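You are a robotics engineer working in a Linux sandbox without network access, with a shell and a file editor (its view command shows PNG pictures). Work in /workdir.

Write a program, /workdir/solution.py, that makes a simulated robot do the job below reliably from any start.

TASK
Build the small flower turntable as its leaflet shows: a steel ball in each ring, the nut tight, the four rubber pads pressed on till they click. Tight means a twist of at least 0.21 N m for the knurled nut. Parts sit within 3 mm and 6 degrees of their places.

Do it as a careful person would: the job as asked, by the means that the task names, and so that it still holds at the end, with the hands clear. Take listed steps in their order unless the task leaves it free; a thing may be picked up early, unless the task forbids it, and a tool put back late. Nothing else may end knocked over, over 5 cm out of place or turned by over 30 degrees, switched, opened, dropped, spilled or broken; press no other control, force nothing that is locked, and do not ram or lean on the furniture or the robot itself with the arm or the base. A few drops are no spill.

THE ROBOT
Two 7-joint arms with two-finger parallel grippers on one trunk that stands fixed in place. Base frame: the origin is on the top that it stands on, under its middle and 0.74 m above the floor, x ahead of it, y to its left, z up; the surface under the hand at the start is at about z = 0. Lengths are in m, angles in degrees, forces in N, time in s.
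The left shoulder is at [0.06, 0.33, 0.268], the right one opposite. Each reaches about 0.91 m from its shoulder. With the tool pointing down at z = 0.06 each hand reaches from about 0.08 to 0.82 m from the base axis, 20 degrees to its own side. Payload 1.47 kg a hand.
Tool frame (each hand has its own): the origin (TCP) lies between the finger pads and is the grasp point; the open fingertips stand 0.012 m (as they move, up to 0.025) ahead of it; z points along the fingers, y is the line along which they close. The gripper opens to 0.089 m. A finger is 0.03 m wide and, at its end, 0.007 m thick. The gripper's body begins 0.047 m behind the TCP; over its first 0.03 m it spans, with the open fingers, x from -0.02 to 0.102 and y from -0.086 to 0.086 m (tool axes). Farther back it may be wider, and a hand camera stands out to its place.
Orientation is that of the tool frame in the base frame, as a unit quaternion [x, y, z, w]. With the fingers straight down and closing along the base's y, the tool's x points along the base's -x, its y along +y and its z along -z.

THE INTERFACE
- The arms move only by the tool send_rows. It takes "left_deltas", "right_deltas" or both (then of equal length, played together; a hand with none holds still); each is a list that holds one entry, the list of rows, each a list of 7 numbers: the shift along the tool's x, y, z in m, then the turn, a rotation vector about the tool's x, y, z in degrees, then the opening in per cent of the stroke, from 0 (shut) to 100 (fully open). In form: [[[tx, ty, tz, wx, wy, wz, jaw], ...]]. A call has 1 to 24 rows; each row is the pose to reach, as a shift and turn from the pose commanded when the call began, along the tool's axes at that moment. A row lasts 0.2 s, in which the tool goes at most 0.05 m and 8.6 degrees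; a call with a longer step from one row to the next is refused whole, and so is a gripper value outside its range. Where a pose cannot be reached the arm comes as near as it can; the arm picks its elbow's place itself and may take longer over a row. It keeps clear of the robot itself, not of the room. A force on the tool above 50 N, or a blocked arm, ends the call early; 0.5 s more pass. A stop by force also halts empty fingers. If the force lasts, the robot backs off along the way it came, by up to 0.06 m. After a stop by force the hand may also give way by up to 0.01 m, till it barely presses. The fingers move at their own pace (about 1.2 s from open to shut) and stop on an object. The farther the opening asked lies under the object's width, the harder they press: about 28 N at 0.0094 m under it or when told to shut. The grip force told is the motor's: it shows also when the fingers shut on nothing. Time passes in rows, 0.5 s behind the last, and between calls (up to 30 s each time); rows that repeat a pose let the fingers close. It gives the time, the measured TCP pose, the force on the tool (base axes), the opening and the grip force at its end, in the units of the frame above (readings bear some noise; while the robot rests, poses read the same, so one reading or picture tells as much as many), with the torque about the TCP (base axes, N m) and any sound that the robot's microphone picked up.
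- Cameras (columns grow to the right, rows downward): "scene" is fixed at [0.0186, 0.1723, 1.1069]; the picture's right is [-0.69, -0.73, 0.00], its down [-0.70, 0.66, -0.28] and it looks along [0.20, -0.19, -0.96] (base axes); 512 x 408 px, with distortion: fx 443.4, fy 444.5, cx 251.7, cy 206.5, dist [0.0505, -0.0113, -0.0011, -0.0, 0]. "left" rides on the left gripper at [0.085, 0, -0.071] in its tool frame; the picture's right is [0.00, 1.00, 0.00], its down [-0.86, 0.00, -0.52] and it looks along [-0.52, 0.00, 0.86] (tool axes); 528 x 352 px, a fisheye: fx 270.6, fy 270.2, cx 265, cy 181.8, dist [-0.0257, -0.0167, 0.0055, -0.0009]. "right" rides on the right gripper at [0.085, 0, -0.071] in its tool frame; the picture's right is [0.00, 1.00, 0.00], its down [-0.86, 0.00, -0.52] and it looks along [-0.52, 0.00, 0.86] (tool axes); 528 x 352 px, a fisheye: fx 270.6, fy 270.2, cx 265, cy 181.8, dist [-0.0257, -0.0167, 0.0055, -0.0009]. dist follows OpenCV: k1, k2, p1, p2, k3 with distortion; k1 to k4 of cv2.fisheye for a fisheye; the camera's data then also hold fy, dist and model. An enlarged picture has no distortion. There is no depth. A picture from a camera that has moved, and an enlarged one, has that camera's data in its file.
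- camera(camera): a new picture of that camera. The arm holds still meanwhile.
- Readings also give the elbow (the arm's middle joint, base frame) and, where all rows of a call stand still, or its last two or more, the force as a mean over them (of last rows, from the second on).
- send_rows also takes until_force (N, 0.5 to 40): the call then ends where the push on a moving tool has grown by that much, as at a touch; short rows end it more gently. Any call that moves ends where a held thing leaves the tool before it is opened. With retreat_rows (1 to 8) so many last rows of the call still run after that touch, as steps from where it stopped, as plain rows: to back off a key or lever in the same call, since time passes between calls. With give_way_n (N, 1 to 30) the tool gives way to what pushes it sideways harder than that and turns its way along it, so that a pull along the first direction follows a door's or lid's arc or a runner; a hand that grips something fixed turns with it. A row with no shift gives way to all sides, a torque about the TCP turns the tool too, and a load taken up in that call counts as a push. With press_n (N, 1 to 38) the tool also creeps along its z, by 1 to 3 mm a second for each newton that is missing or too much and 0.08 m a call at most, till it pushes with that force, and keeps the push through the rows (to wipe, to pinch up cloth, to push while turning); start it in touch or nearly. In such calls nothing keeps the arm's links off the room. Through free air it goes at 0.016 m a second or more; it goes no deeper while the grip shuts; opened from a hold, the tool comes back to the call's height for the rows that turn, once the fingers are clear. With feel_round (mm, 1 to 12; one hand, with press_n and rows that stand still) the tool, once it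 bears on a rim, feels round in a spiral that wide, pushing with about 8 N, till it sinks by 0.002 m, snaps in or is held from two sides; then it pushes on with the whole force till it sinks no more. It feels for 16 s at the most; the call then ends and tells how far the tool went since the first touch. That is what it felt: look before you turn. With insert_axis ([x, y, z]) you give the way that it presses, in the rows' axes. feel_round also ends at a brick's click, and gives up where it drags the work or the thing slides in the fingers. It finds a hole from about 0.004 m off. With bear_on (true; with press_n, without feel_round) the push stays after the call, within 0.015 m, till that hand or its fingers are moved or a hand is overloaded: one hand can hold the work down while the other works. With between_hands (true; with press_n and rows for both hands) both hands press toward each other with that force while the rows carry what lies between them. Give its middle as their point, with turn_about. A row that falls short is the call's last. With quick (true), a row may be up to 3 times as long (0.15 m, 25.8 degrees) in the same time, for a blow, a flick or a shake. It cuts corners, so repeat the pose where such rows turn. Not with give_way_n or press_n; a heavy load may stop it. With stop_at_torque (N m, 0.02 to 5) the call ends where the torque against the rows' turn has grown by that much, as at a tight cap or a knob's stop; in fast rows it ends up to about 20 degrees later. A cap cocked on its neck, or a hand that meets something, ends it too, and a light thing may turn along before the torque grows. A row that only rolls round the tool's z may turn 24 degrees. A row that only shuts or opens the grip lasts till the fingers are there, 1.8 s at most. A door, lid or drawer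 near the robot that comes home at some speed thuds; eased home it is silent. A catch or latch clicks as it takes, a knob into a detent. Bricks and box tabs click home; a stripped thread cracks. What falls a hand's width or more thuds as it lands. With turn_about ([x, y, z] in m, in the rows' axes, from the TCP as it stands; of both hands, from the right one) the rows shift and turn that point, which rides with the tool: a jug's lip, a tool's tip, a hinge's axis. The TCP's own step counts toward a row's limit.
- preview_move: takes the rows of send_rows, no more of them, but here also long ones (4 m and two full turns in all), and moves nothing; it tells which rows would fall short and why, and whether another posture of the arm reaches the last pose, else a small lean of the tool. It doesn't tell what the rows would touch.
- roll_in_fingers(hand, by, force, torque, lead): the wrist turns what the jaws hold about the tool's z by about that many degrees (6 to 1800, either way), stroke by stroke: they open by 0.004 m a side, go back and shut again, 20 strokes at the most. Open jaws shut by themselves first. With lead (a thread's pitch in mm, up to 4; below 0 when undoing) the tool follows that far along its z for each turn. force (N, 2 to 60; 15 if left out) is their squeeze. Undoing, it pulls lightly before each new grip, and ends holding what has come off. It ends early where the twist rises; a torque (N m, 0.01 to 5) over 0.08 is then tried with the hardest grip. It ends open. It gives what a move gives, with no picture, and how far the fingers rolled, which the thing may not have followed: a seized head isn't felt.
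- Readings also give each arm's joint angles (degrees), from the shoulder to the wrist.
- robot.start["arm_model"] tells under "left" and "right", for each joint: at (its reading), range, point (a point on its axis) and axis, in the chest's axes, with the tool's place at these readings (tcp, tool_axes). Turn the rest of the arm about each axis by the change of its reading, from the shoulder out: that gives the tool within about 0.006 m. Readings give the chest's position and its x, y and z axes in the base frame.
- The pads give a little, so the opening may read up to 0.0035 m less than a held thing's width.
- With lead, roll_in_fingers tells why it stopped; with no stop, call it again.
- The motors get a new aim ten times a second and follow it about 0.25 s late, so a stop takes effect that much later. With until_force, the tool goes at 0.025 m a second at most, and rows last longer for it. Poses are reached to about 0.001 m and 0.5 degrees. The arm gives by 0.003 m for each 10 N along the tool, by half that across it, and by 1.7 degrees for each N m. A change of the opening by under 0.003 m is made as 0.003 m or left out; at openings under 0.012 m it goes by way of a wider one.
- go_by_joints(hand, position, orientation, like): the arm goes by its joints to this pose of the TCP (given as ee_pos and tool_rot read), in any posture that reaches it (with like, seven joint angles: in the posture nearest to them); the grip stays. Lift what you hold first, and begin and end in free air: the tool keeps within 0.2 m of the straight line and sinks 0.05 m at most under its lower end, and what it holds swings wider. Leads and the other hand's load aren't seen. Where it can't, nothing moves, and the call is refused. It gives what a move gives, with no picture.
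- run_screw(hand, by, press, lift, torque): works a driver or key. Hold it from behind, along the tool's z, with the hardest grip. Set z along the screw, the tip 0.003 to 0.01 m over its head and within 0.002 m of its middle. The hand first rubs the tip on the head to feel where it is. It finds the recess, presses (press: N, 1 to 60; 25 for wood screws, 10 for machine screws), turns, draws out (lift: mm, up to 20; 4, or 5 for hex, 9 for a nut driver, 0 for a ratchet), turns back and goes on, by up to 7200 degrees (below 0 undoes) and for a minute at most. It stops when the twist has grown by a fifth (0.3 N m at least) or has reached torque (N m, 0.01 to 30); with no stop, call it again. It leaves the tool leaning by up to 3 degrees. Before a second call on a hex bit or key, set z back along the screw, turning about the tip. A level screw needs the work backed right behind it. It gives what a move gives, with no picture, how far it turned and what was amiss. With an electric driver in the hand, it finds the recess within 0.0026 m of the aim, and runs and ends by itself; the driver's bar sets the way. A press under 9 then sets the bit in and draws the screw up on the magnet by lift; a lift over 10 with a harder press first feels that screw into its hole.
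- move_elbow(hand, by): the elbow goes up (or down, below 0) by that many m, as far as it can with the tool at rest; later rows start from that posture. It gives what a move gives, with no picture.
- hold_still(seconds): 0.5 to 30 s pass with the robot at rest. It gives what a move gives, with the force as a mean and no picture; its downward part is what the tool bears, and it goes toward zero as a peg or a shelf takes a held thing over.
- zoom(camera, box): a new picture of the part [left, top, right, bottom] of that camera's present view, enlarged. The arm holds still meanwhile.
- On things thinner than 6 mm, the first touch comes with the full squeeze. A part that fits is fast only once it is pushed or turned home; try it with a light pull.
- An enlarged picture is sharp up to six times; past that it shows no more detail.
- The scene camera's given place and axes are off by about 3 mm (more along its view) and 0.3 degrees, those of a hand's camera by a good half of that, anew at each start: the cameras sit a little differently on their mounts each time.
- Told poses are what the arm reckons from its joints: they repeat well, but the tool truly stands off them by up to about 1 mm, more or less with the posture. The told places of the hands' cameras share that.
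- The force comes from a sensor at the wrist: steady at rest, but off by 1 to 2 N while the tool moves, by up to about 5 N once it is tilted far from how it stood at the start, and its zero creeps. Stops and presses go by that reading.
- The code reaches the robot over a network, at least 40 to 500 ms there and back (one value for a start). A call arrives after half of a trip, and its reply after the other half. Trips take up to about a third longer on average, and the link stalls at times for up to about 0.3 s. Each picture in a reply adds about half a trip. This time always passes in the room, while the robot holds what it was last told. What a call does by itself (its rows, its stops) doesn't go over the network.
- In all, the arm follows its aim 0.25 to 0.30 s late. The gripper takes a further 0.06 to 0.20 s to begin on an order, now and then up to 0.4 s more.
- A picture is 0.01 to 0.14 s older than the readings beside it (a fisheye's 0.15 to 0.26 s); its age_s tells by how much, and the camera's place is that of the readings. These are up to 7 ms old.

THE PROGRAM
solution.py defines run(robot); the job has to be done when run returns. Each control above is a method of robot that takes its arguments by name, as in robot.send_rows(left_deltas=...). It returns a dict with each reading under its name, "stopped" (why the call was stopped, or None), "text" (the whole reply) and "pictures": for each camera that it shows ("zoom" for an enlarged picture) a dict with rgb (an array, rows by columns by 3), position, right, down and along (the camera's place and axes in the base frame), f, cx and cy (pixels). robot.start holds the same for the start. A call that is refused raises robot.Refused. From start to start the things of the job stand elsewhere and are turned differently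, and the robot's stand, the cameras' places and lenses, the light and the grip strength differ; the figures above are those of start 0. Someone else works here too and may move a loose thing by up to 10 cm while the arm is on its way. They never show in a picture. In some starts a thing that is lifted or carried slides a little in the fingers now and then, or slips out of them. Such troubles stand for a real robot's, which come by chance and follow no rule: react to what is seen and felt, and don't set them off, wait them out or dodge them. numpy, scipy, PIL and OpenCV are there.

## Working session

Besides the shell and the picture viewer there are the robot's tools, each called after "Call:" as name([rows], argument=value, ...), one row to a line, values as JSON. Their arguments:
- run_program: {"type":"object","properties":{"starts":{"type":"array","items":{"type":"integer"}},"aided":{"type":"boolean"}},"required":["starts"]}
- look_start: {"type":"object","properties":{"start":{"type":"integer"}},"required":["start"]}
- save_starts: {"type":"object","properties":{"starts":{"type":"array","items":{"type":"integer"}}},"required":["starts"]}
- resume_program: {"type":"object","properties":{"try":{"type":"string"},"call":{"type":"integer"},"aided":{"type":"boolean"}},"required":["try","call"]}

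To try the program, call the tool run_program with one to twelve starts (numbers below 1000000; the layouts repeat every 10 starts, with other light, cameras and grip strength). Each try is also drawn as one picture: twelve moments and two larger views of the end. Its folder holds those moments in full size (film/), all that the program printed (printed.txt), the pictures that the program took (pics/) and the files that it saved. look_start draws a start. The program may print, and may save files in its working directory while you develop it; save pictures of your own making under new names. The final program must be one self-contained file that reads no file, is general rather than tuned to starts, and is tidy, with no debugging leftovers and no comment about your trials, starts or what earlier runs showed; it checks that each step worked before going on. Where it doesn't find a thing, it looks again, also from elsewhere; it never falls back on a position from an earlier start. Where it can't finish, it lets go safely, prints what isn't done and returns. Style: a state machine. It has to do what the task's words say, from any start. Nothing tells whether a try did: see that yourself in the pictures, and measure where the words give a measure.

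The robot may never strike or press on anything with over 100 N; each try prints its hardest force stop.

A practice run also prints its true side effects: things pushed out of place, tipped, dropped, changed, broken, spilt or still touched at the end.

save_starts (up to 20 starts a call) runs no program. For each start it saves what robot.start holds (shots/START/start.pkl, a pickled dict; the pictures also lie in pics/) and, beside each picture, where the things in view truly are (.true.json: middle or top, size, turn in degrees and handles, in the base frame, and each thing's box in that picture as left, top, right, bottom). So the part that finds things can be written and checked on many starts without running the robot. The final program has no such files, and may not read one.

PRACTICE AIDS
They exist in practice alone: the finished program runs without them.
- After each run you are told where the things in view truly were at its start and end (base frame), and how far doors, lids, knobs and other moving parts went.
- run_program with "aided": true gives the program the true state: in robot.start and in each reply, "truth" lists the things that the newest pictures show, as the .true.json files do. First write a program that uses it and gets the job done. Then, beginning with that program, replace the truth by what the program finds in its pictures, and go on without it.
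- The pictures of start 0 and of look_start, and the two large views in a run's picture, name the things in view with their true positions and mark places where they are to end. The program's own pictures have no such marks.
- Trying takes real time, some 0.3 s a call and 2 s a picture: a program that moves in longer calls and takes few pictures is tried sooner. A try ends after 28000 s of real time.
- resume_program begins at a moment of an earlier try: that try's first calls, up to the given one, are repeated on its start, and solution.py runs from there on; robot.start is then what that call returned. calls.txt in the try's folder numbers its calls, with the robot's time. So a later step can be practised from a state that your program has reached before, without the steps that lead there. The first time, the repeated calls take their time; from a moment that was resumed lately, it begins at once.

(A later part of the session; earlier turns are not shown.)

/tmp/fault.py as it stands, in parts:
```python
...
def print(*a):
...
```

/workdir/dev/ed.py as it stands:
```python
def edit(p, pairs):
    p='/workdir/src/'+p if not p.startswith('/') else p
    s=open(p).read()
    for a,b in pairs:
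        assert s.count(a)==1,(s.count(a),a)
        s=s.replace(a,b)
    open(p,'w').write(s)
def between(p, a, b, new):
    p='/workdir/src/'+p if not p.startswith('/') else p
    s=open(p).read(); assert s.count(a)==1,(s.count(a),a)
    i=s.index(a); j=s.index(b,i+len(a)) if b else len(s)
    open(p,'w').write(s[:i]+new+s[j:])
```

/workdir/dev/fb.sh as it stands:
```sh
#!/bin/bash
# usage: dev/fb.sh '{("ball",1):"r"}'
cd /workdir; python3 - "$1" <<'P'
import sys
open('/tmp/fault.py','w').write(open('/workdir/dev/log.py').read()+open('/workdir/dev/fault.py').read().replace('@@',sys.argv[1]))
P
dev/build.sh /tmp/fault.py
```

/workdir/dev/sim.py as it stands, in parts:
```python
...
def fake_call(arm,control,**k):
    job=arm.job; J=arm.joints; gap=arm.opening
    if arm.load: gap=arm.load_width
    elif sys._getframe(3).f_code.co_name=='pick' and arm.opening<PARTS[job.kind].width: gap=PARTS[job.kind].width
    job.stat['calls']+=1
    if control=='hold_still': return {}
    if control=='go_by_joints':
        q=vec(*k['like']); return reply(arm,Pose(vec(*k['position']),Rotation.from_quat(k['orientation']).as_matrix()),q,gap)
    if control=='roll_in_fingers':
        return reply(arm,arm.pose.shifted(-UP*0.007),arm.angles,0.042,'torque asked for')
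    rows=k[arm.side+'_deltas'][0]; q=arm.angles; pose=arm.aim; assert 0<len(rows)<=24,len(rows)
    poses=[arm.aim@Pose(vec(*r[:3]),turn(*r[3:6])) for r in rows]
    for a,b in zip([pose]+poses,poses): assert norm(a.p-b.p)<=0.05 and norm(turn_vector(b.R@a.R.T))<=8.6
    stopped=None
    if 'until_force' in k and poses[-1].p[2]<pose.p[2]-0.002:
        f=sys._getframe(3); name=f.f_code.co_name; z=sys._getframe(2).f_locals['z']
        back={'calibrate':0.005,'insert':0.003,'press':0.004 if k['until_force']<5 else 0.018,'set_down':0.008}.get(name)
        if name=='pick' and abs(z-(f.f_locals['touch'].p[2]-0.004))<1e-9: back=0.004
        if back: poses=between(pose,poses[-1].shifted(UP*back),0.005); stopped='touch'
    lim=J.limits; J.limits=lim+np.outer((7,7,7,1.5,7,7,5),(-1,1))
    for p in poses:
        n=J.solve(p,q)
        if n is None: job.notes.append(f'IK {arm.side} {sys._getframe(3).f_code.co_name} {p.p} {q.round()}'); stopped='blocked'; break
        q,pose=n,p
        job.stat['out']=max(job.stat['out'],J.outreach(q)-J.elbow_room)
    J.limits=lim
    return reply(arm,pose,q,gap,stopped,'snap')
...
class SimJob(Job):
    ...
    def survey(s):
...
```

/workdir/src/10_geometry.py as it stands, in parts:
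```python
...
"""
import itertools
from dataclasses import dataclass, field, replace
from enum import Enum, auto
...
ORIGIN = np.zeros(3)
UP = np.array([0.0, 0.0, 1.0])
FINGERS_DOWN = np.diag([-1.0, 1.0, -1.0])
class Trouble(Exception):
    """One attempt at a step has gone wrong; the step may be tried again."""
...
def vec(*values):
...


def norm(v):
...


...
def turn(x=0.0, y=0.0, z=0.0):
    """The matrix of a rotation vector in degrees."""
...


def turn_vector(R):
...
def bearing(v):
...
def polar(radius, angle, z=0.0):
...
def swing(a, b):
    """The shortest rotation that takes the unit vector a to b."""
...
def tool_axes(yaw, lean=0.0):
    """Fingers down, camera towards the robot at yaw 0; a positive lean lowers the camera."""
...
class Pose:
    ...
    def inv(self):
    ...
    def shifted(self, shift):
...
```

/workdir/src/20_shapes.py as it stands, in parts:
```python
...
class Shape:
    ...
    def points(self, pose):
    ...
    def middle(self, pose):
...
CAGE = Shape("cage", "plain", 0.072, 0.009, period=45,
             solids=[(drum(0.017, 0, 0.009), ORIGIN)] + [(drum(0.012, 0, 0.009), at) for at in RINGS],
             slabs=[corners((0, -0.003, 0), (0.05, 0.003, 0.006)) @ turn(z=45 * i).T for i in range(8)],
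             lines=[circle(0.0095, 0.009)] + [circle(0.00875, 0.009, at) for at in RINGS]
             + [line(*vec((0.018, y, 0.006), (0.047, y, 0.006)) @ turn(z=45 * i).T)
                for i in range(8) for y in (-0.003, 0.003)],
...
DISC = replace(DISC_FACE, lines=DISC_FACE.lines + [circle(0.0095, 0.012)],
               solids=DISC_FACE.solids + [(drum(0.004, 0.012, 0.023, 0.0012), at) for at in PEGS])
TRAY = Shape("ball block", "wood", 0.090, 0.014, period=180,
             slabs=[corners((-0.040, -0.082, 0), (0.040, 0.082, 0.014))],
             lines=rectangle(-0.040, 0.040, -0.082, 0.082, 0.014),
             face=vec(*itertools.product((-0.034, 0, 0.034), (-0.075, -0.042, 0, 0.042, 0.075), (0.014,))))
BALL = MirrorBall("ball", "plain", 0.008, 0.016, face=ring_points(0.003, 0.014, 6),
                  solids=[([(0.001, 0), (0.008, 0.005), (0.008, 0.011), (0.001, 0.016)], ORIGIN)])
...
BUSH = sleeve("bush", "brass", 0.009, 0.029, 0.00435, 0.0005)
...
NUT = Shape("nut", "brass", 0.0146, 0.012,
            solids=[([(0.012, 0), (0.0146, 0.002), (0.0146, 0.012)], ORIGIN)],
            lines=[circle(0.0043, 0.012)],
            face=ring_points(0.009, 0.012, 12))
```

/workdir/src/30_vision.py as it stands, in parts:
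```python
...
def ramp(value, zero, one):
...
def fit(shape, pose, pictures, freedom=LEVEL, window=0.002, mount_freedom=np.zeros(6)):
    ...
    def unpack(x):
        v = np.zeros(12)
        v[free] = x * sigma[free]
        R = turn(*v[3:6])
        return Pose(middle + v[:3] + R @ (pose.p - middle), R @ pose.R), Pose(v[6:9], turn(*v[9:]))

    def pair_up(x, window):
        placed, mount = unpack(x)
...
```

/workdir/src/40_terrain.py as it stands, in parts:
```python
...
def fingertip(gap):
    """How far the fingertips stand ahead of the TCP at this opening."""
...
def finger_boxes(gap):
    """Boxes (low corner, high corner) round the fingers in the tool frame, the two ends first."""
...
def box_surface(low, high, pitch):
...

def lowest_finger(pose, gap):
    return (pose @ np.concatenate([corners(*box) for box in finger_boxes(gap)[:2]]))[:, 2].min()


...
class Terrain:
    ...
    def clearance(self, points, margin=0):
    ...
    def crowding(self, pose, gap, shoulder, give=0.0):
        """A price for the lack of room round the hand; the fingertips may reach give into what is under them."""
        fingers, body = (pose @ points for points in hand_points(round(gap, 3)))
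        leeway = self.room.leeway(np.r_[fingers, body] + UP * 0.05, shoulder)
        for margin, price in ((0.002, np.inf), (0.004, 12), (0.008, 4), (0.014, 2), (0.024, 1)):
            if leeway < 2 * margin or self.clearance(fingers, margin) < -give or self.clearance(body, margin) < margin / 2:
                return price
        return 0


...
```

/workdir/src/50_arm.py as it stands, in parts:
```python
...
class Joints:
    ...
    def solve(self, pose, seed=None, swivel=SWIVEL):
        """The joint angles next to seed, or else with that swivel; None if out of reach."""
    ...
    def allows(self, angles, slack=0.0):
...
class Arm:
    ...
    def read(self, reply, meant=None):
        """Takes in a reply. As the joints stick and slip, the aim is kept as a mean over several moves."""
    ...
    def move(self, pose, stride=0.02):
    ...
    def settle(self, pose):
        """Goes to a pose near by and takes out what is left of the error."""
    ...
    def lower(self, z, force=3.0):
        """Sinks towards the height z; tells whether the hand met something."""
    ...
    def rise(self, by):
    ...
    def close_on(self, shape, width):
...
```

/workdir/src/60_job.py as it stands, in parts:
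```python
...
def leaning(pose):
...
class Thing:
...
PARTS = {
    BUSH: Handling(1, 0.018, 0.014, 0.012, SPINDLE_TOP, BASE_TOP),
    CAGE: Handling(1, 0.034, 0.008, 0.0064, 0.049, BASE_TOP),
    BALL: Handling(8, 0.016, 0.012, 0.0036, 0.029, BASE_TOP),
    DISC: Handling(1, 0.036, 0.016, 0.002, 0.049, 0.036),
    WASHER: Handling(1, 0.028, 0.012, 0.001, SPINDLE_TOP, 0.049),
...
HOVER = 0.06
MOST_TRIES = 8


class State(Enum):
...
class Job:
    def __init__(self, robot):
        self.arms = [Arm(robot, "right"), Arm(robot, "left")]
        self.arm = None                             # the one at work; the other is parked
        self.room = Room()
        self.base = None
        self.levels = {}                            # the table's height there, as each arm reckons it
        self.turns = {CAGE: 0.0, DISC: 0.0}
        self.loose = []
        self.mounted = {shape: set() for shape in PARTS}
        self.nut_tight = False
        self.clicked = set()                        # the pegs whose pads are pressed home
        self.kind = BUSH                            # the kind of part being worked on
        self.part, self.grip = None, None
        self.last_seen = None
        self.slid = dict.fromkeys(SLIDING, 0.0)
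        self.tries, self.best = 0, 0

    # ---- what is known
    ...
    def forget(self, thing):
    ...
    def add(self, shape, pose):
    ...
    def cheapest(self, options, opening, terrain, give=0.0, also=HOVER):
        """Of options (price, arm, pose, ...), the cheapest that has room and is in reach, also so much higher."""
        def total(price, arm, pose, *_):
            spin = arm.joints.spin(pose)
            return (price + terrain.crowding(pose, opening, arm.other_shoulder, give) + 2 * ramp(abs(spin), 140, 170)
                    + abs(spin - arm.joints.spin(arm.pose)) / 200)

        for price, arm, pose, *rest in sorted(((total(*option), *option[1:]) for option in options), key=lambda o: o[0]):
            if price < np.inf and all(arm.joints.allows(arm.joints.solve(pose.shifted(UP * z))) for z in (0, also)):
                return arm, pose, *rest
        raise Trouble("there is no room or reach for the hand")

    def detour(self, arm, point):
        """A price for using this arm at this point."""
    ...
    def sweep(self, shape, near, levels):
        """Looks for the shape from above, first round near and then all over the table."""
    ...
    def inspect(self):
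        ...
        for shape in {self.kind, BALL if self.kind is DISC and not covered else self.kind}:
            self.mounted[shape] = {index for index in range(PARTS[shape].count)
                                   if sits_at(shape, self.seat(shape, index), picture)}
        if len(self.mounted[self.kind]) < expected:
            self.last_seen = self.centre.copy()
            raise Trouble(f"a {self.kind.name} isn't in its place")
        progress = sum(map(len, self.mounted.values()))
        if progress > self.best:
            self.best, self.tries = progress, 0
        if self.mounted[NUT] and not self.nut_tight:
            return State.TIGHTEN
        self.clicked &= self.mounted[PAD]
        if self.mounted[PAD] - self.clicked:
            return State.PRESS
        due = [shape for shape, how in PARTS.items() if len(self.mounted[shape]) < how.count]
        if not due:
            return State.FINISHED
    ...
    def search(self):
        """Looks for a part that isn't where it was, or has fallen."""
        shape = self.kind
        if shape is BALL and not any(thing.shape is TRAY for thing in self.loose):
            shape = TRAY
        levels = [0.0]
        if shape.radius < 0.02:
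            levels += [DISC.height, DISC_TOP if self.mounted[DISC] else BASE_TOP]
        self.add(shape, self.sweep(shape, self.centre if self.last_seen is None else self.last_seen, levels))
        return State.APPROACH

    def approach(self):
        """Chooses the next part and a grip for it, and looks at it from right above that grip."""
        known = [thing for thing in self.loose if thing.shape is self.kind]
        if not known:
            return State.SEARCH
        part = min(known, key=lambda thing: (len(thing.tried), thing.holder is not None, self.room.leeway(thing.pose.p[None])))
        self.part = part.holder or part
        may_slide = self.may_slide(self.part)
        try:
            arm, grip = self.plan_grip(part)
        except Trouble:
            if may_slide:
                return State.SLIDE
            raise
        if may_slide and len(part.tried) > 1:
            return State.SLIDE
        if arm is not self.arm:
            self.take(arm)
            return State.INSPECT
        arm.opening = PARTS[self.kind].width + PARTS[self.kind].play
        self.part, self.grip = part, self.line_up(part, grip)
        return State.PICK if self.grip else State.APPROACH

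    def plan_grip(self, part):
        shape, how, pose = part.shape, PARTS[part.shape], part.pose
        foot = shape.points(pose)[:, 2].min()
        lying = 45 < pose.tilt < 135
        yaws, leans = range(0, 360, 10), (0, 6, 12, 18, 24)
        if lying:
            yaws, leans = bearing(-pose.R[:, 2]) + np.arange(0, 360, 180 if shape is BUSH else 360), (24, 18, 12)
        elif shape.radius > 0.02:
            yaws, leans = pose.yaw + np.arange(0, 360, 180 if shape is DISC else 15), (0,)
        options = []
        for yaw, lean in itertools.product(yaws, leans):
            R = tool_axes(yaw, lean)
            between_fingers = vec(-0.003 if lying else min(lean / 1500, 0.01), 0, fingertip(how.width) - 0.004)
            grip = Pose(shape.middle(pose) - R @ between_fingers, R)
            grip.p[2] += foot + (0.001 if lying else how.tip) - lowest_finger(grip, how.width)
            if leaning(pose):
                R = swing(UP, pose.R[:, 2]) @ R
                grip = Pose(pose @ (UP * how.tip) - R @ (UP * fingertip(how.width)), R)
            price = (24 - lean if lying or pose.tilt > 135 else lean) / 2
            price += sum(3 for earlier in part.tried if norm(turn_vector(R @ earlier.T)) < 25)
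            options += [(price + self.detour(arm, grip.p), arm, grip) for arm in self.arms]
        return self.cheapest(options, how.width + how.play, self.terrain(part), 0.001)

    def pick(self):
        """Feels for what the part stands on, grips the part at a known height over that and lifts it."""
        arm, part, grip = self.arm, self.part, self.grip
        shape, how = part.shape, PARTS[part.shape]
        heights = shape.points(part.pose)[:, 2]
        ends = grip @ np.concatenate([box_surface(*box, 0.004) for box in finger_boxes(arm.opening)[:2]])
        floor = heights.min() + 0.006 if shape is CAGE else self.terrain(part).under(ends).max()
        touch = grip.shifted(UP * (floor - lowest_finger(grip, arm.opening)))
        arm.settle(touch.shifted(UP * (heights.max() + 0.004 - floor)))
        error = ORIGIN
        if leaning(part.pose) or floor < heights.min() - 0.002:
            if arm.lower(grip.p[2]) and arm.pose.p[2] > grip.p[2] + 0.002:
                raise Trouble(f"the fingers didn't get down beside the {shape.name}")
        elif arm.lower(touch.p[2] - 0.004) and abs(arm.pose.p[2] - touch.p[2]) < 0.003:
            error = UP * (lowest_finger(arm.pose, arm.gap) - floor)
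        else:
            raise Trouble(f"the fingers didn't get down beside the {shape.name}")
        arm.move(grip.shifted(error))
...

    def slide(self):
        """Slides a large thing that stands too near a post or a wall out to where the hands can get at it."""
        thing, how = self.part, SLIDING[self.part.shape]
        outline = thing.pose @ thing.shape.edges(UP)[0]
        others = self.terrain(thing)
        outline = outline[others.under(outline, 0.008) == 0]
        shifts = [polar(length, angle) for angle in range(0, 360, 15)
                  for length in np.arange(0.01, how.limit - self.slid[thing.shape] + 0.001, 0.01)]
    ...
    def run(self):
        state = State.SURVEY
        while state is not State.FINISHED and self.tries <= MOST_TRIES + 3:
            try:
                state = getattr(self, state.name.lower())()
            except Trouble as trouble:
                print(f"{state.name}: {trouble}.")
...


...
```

```bash
cd /workdir; cat > /tmp/e.py <<'E'
exec(open('/workdir/dev/ed.py').read())
edit('10_geometry.py',[('import itertools\n','import heapq\nimport itertools\n')])
edit('30_vision.py',[('''        R = turn(*v[3:6])
        return Pose(middle''','''        R = turn(*v[3:6])
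        if not shape.period:
            R = swing(pose.R[:, 2], R @ pose.R[:, 2])
        return Pose(middle''')])
edit('40_terrain.py',[('''        for margin, price in ((0.002, np.inf), (0.004, 12), (0.008, 4), (0.014, 2), (0.024, 1)):
            if leeway < 2 * margin or''','''        for margin, price in ((0, np.inf), (0.002, 40), (0.004, 12), (0.008, 4), (0.014, 2), (0.024, 1)):
            if leeway < max(2 * margin, 0.004) or'''),
('''def lowest_finger(pose, gap):''','''def finger_ends(gap):
    return np.concatenate([box_surface(*box, 0.004) for box in finger_boxes(gap)[:2]])


def lowest_finger(pose, gap):''')])
between('60_job.py','        def total(price, arm, pose, *_):','''        raise Trouble("there is no room or reach''','''        def rolling(arm, pose):
            spin = arm.joints.spin(pose)
            return 2 * ramp(abs(spin), 140, 170) + abs(spin - arm.joints.spin(arm.pose)) / 200

        queue = sorted((price + rolling(arm, pose), False, index) for index, (price, arm, pose, *_) in enumerate(options))
        while queue and queue[0][0] < np.inf:
            price, whole, index = heapq.heappop(queue)
            arm, pose = options[index][1:3]
            if not whole:
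                heapq.heappush(queue, (price + terrain.crowding(pose, opening, arm.other_shoulder, give), True, index))
            elif all(arm.joints.allows(arm.joints.solve(pose.shifted(UP * z))) for z in (0, also)):
                return options[index][1:]
''')
between('60_job.py','    def plan_grip(self, part):','    def slide(self):','''    def plan_grip(self, part):
        """The best grip is a plain one from above; where room is short it may lean, be off centre or be high."""
        shape, how, pose = part.shape, PARTS[part.shape], part.pose
        foot = shape.points(pose)[:, 2].min()
        lying = 45 < pose.tilt < 135
        tip = 0.001 if lying else how.tip
        yaws, leans, offsets, lifts = range(0, 360, 10), (0, 6, 12, 18, 24), (0, -0.005, 0.005, -0.01, 0.01), (0, 0.003, 0.006)
        if lying:
            yaws, leans = bearing(-pose.R[:, 2]) + np.arange(0, 360, 180 if shape is BUSH else 360), (24, 18, 12)
        elif shape.radius > 0.02:
            yaws, leans, offsets, lifts = pose.yaw + np.arange(0, 360, 180 if shape is DISC else 15), (0,), (0,), (0,)
        options = []
        for yaw, lean, offset in itertools.product(yaws, leans, offsets):
            R = tool_axes(yaw, lean)
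            between_fingers = vec(offset + (-0.003 if lying else min(lean / 1500, 0.01)), 0, fingertip(how.width) - 0.004)
            grip = Pose(shape.middle(pose) - R @ between_fingers, R)
            grip.p[2] += foot + tip - lowest_finger(grip, how.width)
            if leaning(pose):
                R = swing(UP, pose.R[:, 2]) @ R
                grip = Pose(pose @ (UP * tip) - R @ vec(offset, 0, fingertip(how.width)), R)
            price = (24 - lean if lying or pose.tilt > 135 else lean) / 2 + 1500 * abs(offset)
            price += sum(3 for earlier in part.tried if norm(turn_vector(R @ earlier.T)) < 25)
            options += [(price + 2500 * lift + self.detour(arm, grip.p), arm, grip.shifted(UP * lift))
                        for arm in self.arms for lift in lifts
                        if abs(between_fingers[0]) < 0.0125 and (not lift or tip + lift < 0.62 * shape.height)]
        return self.cheapest(options, how.width + how.play, self.terrain(part), 0.001)

    def pick(self):
        """Grips the part and lifts it. Where the ground round it is even, the fingers first feel its height."""
        arm, part, grip = self.arm, self.part, self.grip
        shape, how = part.shape, PARTS[part.shape]
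        heights = shape.points(part.pose)[:, 2]
        ends = grip @ finger_ends(arm.opening)
        terrain = self.terrain(None if shape is CAGE else part)
        drops = [terrain.clearance(ends + polar(0.002, angle)) for angle in range(0, 360, 90)]
        arm.settle(grip.shifted(UP * (heights.max() + 0.004 - ends[:, 2].min())))
        error = ORIGIN
        if leaning(part.pose) or np.ptp(drops) > 0.0005 or ends[:, 2].min() - drops[0] < heights.min() - 0.002:
            down = not arm.lower(grip.p[2]) or arm.pose.p[2] < grip.p[2] + 0.002
        else:
            down = arm.lower(grip.p[2] - drops[0] - 0.004)
            error = UP * (lowest_finger(arm.pose, arm.gap) - ends[:, 2].min() + drops[0])
        if not down or norm(error) > 0.003:
            raise Trouble(f"the fingers didn't get down beside the {shape.name}")
        arm.move(grip.shifted(error))
        arm.close_on(shape, how.width)
        held = arm.pose.inv() @ part.pose.shifted(error)
        if shape is BALL:
            held = Pose(BALL.middle(held) + UP * BALL.radius, FINGERS_DOWN)
        held.p[1] = 0.0
        self.forget(part)
        arm.load, arm.load_width = Thing(shape, held), how.width
        arm.rise(0.016)
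        plain = grip.tilt > 178 and norm(held.p - UP * (fingertip(how.width) + how.tip)) < 0.002
        return State.SET_DOWN if part.pose.tilt > 3 or (shape is NUT and not plain) else State.MOUNT

''')
edit('60_job.py',[('''        if not known:
            return State.SEARCH
''','''        missing = len(known) + len(self.mounted[self.kind]) < PARTS[self.kind].count
        if not known or missing and self.last_seen is not None:
            return State.SEARCH
'''),
('''        self.add(shape, self.sweep(shape, self.centre if self.last_seen is None else self.last_seen, levels))
''','''        near, self.last_seen = self.centre if self.last_seen is None else self.last_seen, None
        self.add(shape, self.sweep(shape, near, levels))
'''),
('''        self.tries, self.best = 0, 0
''','''        self.best = 0                               # the most parts that have been on so far
        self.tries, self.steps = 0, 0               # mishaps and states gone through since then
'''),
('self.best, self.tries = progress, 0','self.best, self.tries, self.steps = progress, 0, 0'),
('''and self.tries <= MOST_TRIES + 3:
''','''and self.steps < MOST_STEPS:
            self.steps += 1
'''),
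('MOST_TRIES = 8\n','MOST_TRIES = 10\nMOST_STEPS = 120\n')])
edit('/workdir/dev/sim.py',[("sys._getframe(3).f_code.co_name=='pick' and arm.opening<PARTS[job.kind].width: gap=PARTS[job.kind].width","sys._getframe(3).f_code.co_name=='close_on': gap=sys._getframe(3).f_locals['width']"),
("abs(z-(f.f_locals['touch'].p[2]-0.004))<1e-9","z<f.f_locals['grip'].p[2]-1e-6")])
E
python3 /tmp/e.py; python3 dev/sim.py 0 10 none
```

```text
0 L0  OK 10s out-0.003 slide ball block -0.079>-0.039; slide disc -0.017>0.012
1 L1  OK 10s out-0.049 slide disc -0.050>0.007
2 L2  OK 8s out-0.029 
3 L3  OK 9s out0.001 slide disc -0.052>0.008
4 L6  OK 9s out-0.013 
5 L7  OK 8s out-0.085 slide cage -0.057>0.012
6 L9  OK 8s out-0.003 
7 L0  OK 10s out-0.003 slide ball block -0.079>-0.039; slide disc -0.017>0.012
8 L1  OK 9s out-0.049 slide disc -0.050>0.007
9 L2  OK 8s out-0.029 
```

```bash
cd /workdir; cat > /tmp/t5.py <<'E'
import sys; sys.argv=['x']
exec(open('/workdir/dev/sim.py').read())
job=SimJob(7,0,'none'); job.survey(); job.arm=job.arms[0]; job.turns[CAGE]=0.0
job.mounted[BUSH]={0}; job.mounted[CAGE]={0}; job.mounted[BALL]=set(range(1,8)); job.kind=BALL
tray=next(t for t in job.loose if t.shape is TRAY)
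def test(name,p):
    part=Thing(BALL,Pose(p)); job.loose.append(part); t=time.time()
    try:
        arm,g=job.plan_grip(part); loc=g.inv()@BALL.middle(part.pose)
        print(name,arm.side,'tilt',round(180-g.tilt),'x',round(loc[0]*1000,1),'tip',round((lowest_finger(g,0.016)-p[2])*1000,1),'crowd',job.terrain(part).crowding(g,0.028,arm.other_shoulder,0.001),f'{time.time()-t:.1f}s')
    except Trouble as e: print(name,'NONE',f'{time.time()-t:.1f}s')
    job.loose.remove(part)
for r,a in ((30,112.5),(35,112.5),(42,112.5),(42,110),(50,112.5),(56,112.5),(62,112.5),(70,112.5),(72,108),(78,99),(80.5,90),(90,90)):
    test(f'base r{r} a{a}',job.centre+polar(r/1000,a,0.02))
test('beside base',job.centre+polar(0.103,250)); test('beside tray',tray.pose@vec(0.048,0.02,0)); test('beside tray end',tray.pose@vec(0.0,0.09,0))
test('on tray',tray.pose@vec(0,0,0.014)); test('on tray',tray.pose@vec(0.021,0,0.014)); test('on tray',tray.pose@vec(0.0,0.021,0.014))
w=next(t for t in job.loose if t.shape is NUT); test('by nut',w.pose@vec(-0.023,0,0))
E
python3 /tmp/t5.py
```

```text
base r30 a112.5 right tilt 12 x 9.4 tip 9.6 crowd 4 0.9s
base r35 a112.5 right tilt 18 x 12.1 tip 9.6 crowd 4 1.0s
base r42 a112.5 right tilt 24 x 8.8 tip 9.6 crowd 4 1.2s
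base r42 a110 right tilt 24 x 8.8 tip 9.6 crowd 4 1.2s
base r50 a112.5 right tilt 24 x 13.0 tip 9.6 crowd 4 1.0s
base r56 a112.5 right tilt 24 x 13.0 tip 9.6 crowd 2 1.0s
base r62 a112.5 right tilt 24 x 10.5 tip 3.6 crowd 12 0.8s
base r70 a112.5 right tilt 18 x 12.1 tip 9.6 crowd 4 0.9s
base r72 a108 right tilt 18 x 12.1 tip 9.6 crowd 4 0.9s
base r78 a99 right tilt 12 x 8.2 tip 3.6 crowd 4 0.4s
base r80.5 a90 right tilt 12 x 8.2 tip 3.6 crowd 4 0.4s
base r90 a90 right tilt 0 x 0.0 tip 3.6 crowd 4 0.3s
beside base right tilt 0 x 10.0 tip 3.6 crowd 12 0.8s
beside tray right tilt 18 x 7.6 tip 9.6 crowd 4 0.8s
beside tray end right tilt 18 x 11.2 tip 6.6 crowd 12 0.7s
on tray right tilt 24 x 11.7 tip 6.6 crowd 4 0.6s
on tray right tilt 0 x 0.0 tip 3.6 crowd 4 0.3s
on tray right tilt 0 x 0.0 tip 3.6 crowd 4 0.3s
by nut right tilt 12 x 8.2 tip 3.6 crowd 4 0.3s
```

```bash
cd /workdir; cat > /tmp/e.py <<'E'
exec(open('/workdir/dev/ed.py').read())
edit('60_job.py',[('''            between_fingers = vec(offset + (-0.003 if lying else min(lean / 1500, 0.01)), 0, fingertip(how.width) - 0.004)
            grip = Pose(shape.middle(pose) - R @ between_fingers, R)
            grip.p[2] += foot + tip - lowest_finger(grip, how.width)
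''','''            along = offset + (-0.003 if lying else min(lean / 1500, 0.01))
            uncovered = tip + (0.015 - along) * np.tan(np.radians(lean))
            grip = Pose(vec(*shape.middle(pose)[:2], foot + uncovered) - R @ vec(along, 0, fingertip(how.width)), R)
            grip.p[2] += foot + tip - lowest_finger(grip, how.width)
'''),
('''                        if abs(between_fingers[0]) < 0.0125 and (not lift or tip + lift < 0.62 * shape.height)]''',
'''                        if abs(along) < 0.0125 and (not (offset or lift) or uncovered + lift < 0.62 * shape.height)]''')])
E
python3 /tmp/e.py;python3 /tmp/t5.py
```

```text
base r30 a112.5 right tilt 18 x 10.0 tip 6.6 crowd 4 0.6s
base r35 a112.5 right tilt 0 x 10.0 tip 9.6 crowd 4 0.9s
base r42 a112.5 right tilt 0 x -10.0 tip 9.6 crowd 40 0.9s
base r42 a110 right tilt 0 x -10.0 tip 9.6 crowd 40 0.8s
base r50 a112.5 right tilt 0 x -10.0 tip 9.6 crowd 12 0.8s
base r56 a112.5 right tilt 24 x 10.3 tip 6.6 crowd 40 0.8s
base r62 a112.5 right tilt 24 x 10.3 tip 6.6 crowd 12 0.8s
base r70 a112.5 right tilt 24 x 10.3 tip 6.6 crowd 40 0.8s
base r72 a108 right tilt 0 x -5.0 tip 9.6 crowd 12 0.8s
base r78 a99 right tilt 12 x 7.4 tip 3.6 crowd 4 0.3s
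base r80.5 a90 right tilt 12 x 7.4 tip 3.6 crowd 4 0.3s
base r90 a90 right tilt 0 x 0.0 tip 3.6 crowd 4 0.2s
beside base right tilt 0 x 10.0 tip 3.6 crowd 12 0.7s
beside tray right tilt 0 x -10.0 tip 3.6 crowd 40 0.9s
beside tray end right tilt 18 x 10.0 tip 6.6 crowd 40 0.8s
on tray right tilt 24 x 10.3 tip 6.6 crowd 4 0.5s
on tray right tilt 0 x 0.0 tip 3.6 crowd 4 0.2s
on tray right tilt 0 x 0.0 tip 3.6 crowd 4 0.2s
by nut right tilt 12 x 7.4 tip 3.6 crowd 4 0.3s
```

```bash
cd /workdir; cat > /tmp/e.py <<'E'
exec(open('/workdir/dev/ed.py').read())
edit('60_job.py',[('Pose(vec(*shape.middle(pose)[:2], foot + uncovered) - R','Pose(shape.middle(pose) - R')])
E
python3 /tmp/e.py; dev/fb.sh '{("bush",1):0.3,("ball",2):0.7,("ball",5):0.8,("ball",8):0.6,("ball",11):0.75,("washer",1):0.8,("nut",1):0.7,("pad",1):0.3,("pad",4):0.8}'
```

```text
1685 solution.py
```

Call:
run_program(starts=[27,22])

```text
start 27: the program ran to its end; ended at 606 s after 432 calls; force stops 0; side effects: tt ball6 on the floor; picture: runs/027_start27/film.png
truly, at the start (base frame, m): green spindle base middle [0.337, -0.051, 0.035], turned -89.0 degrees; brass bush middle [0.464, -0.084, 0.015], turned -116.0 degrees; ball cage middle [0.213, -0.251, 0.005], turned -99.0 degrees; steel ball middle [0.247, -0.383, 0.019], turned -101.0 degrees; steel ball middle [0.288, -0.391, 0.019], turned -101.0 degrees; steel ball middle [0.33, -0.4, 0.019], turned -101.0 degrees; steel ball middle [0.371, -0.408, 0.019], turned -101.0 degrees; steel ball middle [0.239, -0.424, 0.019], turned -101.0 degrees; steel ball middle [0.28, -0.433, 0.019], turned -101.0 degrees; steel ball middle [0.321, -0.441, 0.019], turned -101.0 degrees; steel ball middle [0.362, -0.449, 0.019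], turned -101.0 degrees; plywood disc middle [0.3, 0.204, 0.012], turned -88.0 degrees; thick washer middle [0.397, -0.199, 0.004], turned -105.0 degrees; knurled nut middle [0.441, -0.323, 0.006], turned -121.0 degrees; rubber pad middle [0.472, 0.057, 0.013], turned -100.0 degrees; rubber pad middle [0.454, 0.188, 0.013], turned -128.0 degrees
truly, at the end (base frame, m): green spindle base middle [0.337, -0.051, 0.035], turned -89.0 degrees; brass bush middle [0.337, -0.05, 0.035], turned 138.0 degrees; ball cage middle [0.337, -0.05, 0.025], turned -75.0 degrees; steel ball middle [0.279, -0.065, 0.028], turned -35.0 degrees; steel ball middle [0.322, 0.008, 0.028], turned -26.0 degrees; steel ball middle [0.33, -0.4, 0.019], turned -102.0 degrees; steel ball middle [0.371, -0.409, 0.019], turned -102.0 degrees; steel ball middle [0.367, 0.001, 0.028], turned 23.0 degrees; steel ball middle [0.281, -0.433, 0.019], turned -102.0 degrees; steel ball middle [0.353, -0.108, 0.028], turned -33.0 degrees; plywood disc middle [0.3, 0.204, 0.012], turned -88.0 degrees; thick washer middle [0.397, -0.199, 0.004], turned -105.0 degrees; knurled nut middle [0.441, -0.323, 0.006], turned -121.0 degrees; rubber pad middle [0.472, 0.057, 0.013], turned -100.0 degrees; rubber pad middle [0.454, 0.188, 0.013], turned -128.0 degrees; rubber pad middle [0.517, 0.264, 0.013], turned -116.0 degrees
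FAULT bush share 0.30 at [400.59 -67.3   52.16] t=123.2
MOUNT: the bush slipped out of the fingers.
FAULT ball share 0.70 at [ 335.73 -153.55   33.5 ] t=284.7
MOUNT: the ball slipped out of the fingers.
FAULT ball share 0.80 at [323.21 -11.21  79.25] t=366.5
MOUNT: the ball slipped out of the fingers.
SEARCH: the ball is nowhere to be seen.
SEARCH: the ball is nowhere to be seen.
INSPECT: go_by_joints was refused: it found no way there; nothing moved.
INSPECT: go_by_joints was refused: it found no way there; nothing moved.
SURVEY: go_by_joints was refused: it found no way there; nothing moved.
INSPECT: go_by_joints was refused: it found no way there; nothing moved.
INSPECT: go_by_joints was refused: it found no way there; nothing moved.
SURVEY: go_by_joints was refused: it found no way there; nothing moved.
INSPECT: go_by_joints was refused: it found no way there; nothing moved.
INSPECT: go_by_joints was refused: it found no way there; nothing moved.
SURVEY: go_by_joints was refused: it found no way there; nothing moved.
INSPECT: go_by_joints was refused: it found no way there; nothing moved.
While leaving: go_by_joints was refused: it found no way there; nothing moved.
Not done: ball (4 to go), disc (1 to go), washer (1 to go), nut (1 to go), pad (4 to go), tightening the nut, pressing the pads home.

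start 22: the program ran to its end; ended at 925 s after 545 calls; force stops 0; side effects: none; picture: runs/027_start22/film.png
truly, at the start (base frame, m): green spindle base middle [0.311, -0.052, 0.035], turned -88.0 degrees; brass bush middle [0.478, -0.138, 0.015], turned -96.0 degrees; ball cage middle [0.3, -0.25, 0.005], turned -86.0 degrees; steel ball middle [0.295, -0.376, 0.019], turned -130.0 degrees; steel ball middle [0.327, -0.402, 0.019], turned -130.0 degrees; steel ball middle [0.36, -0.429, 0.019], turned -130.0 degrees; steel ball middle [0.392, -0.456, 0.019], turned -130.0 degrees; steel ball middle [0.268, -0.408, 0.019], turned -130.0 degrees; steel ball middle [0.3, -0.435, 0.019], turned -130.0 degrees; steel ball middle [0.333, -0.462, 0.019], turned -130.0 degrees; steel ball middle [0.365, -0.488, 0.019], turned -130.0 degrees; plywood disc middle [0.301, 0.227, 0.012], turned -104.0 degrees; thick washer middle [0.478, -0.179, 0.004], turned -91.0 degrees; knurled nut middle [0.482, -0.303, 0.006], turned -106.0 degrees; rubber pad middle [0.464, 0.024, 0.013], turned -112.0 degrees; rubber pad middle [0.48, 0.189, 0.013], turned -91.0 degrees
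truly, at the end (base frame, m): green spindle base middle [0.308, -0.049, 0.035], turned -89.0 degrees; brass bush middle [0.307, -0.049, 0.035], turned -62.0 degrees; ball cage middle [0.308, -0.048, 0.025], turned -62.0 degrees; steel ball middle [0.279, 0.005, 0.028], turned -110.0 degrees; steel ball middle [0.255, -0.076, 0.028], turned -52.0 degrees; steel ball middle [0.361, -0.02, 0.028], turned 15.0 degrees; steel ball middle [0.25, -0.031, 0.028], turned -43.0 degrees; steel ball middle [0.291, -0.105, 0.028], turned 74.0 degrees; steel ball middle [0.366, -0.065, 0.028], turned -70.0 degrees; steel ball middle [0.336, -0.101, 0.028], turned 64.0 degrees; steel ball middle [0.326, 0.01, 0.028], turned -52.0 degrees; plywood disc middle [0.243, 0.13, 0.012], turned -142.0 degrees; thick washer middle [0.478, -0.179, 0.004], turned -91.0 degrees; knurled nut middle [0.482, -0.303, 0.006], turned -106.0 degrees; rubber pad middle [0.464, 0.024, 0.013], turned -112.0 degrees; rubber pad middle [0.48, 0.189, 0.013], turned -91.0 degrees
FAULT bush share 0.30 at [381.65 -89.31  33.66] t=127.5
MOUNT: the bush slipped out of the fingers.
FAULT ball share 0.70 at [ 339.15 -160.99   38.33] t=259.0
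MOUNT: the ball slipped out of the fingers.
FAULT ball share 0.80 at [265.63 -93.63  59.75] t=342.2
MOUNT: the ball slipped out of the fingers.
PICK: the fingers didn't get down beside the ball.
FAULT ball share 0.60 at [ 361.21 -142.96   38.  ] t=447.6
MOUNT: the ball slipped out of the fingers.
PICK: the fingers didn't close on the ball.
PICK: the fingers didn't close on the ball.
FAULT ball share 0.75 at [ 294.44 -110.55   59.88] t=587.0
MOUNT: the ball slipped out of the fingers.
MOUNT: the disc has slid in the fingers.
MOUNT: the disc doesn't go home.
MOUNT: the disc doesn't go over the spindle.
MOUNT: the pin isn't under the disc.
MOUNT: the disc slipped out of the fingers.
SEARCH: the disc is nowhere to be seen.
SURVEY: the right arm finds no way.
INSPECT: the right arm finds no way.
INSPECT: the right arm finds no way.
SURVEY: the right arm finds no way.
INSPECT: the right arm finds no way.
While leaving: the right arm finds no way.
Not done: disc (1 to go), washer (1 to go), nut (1 to go), pad (4 to go), tightening the nut, pressing the pads home.
```

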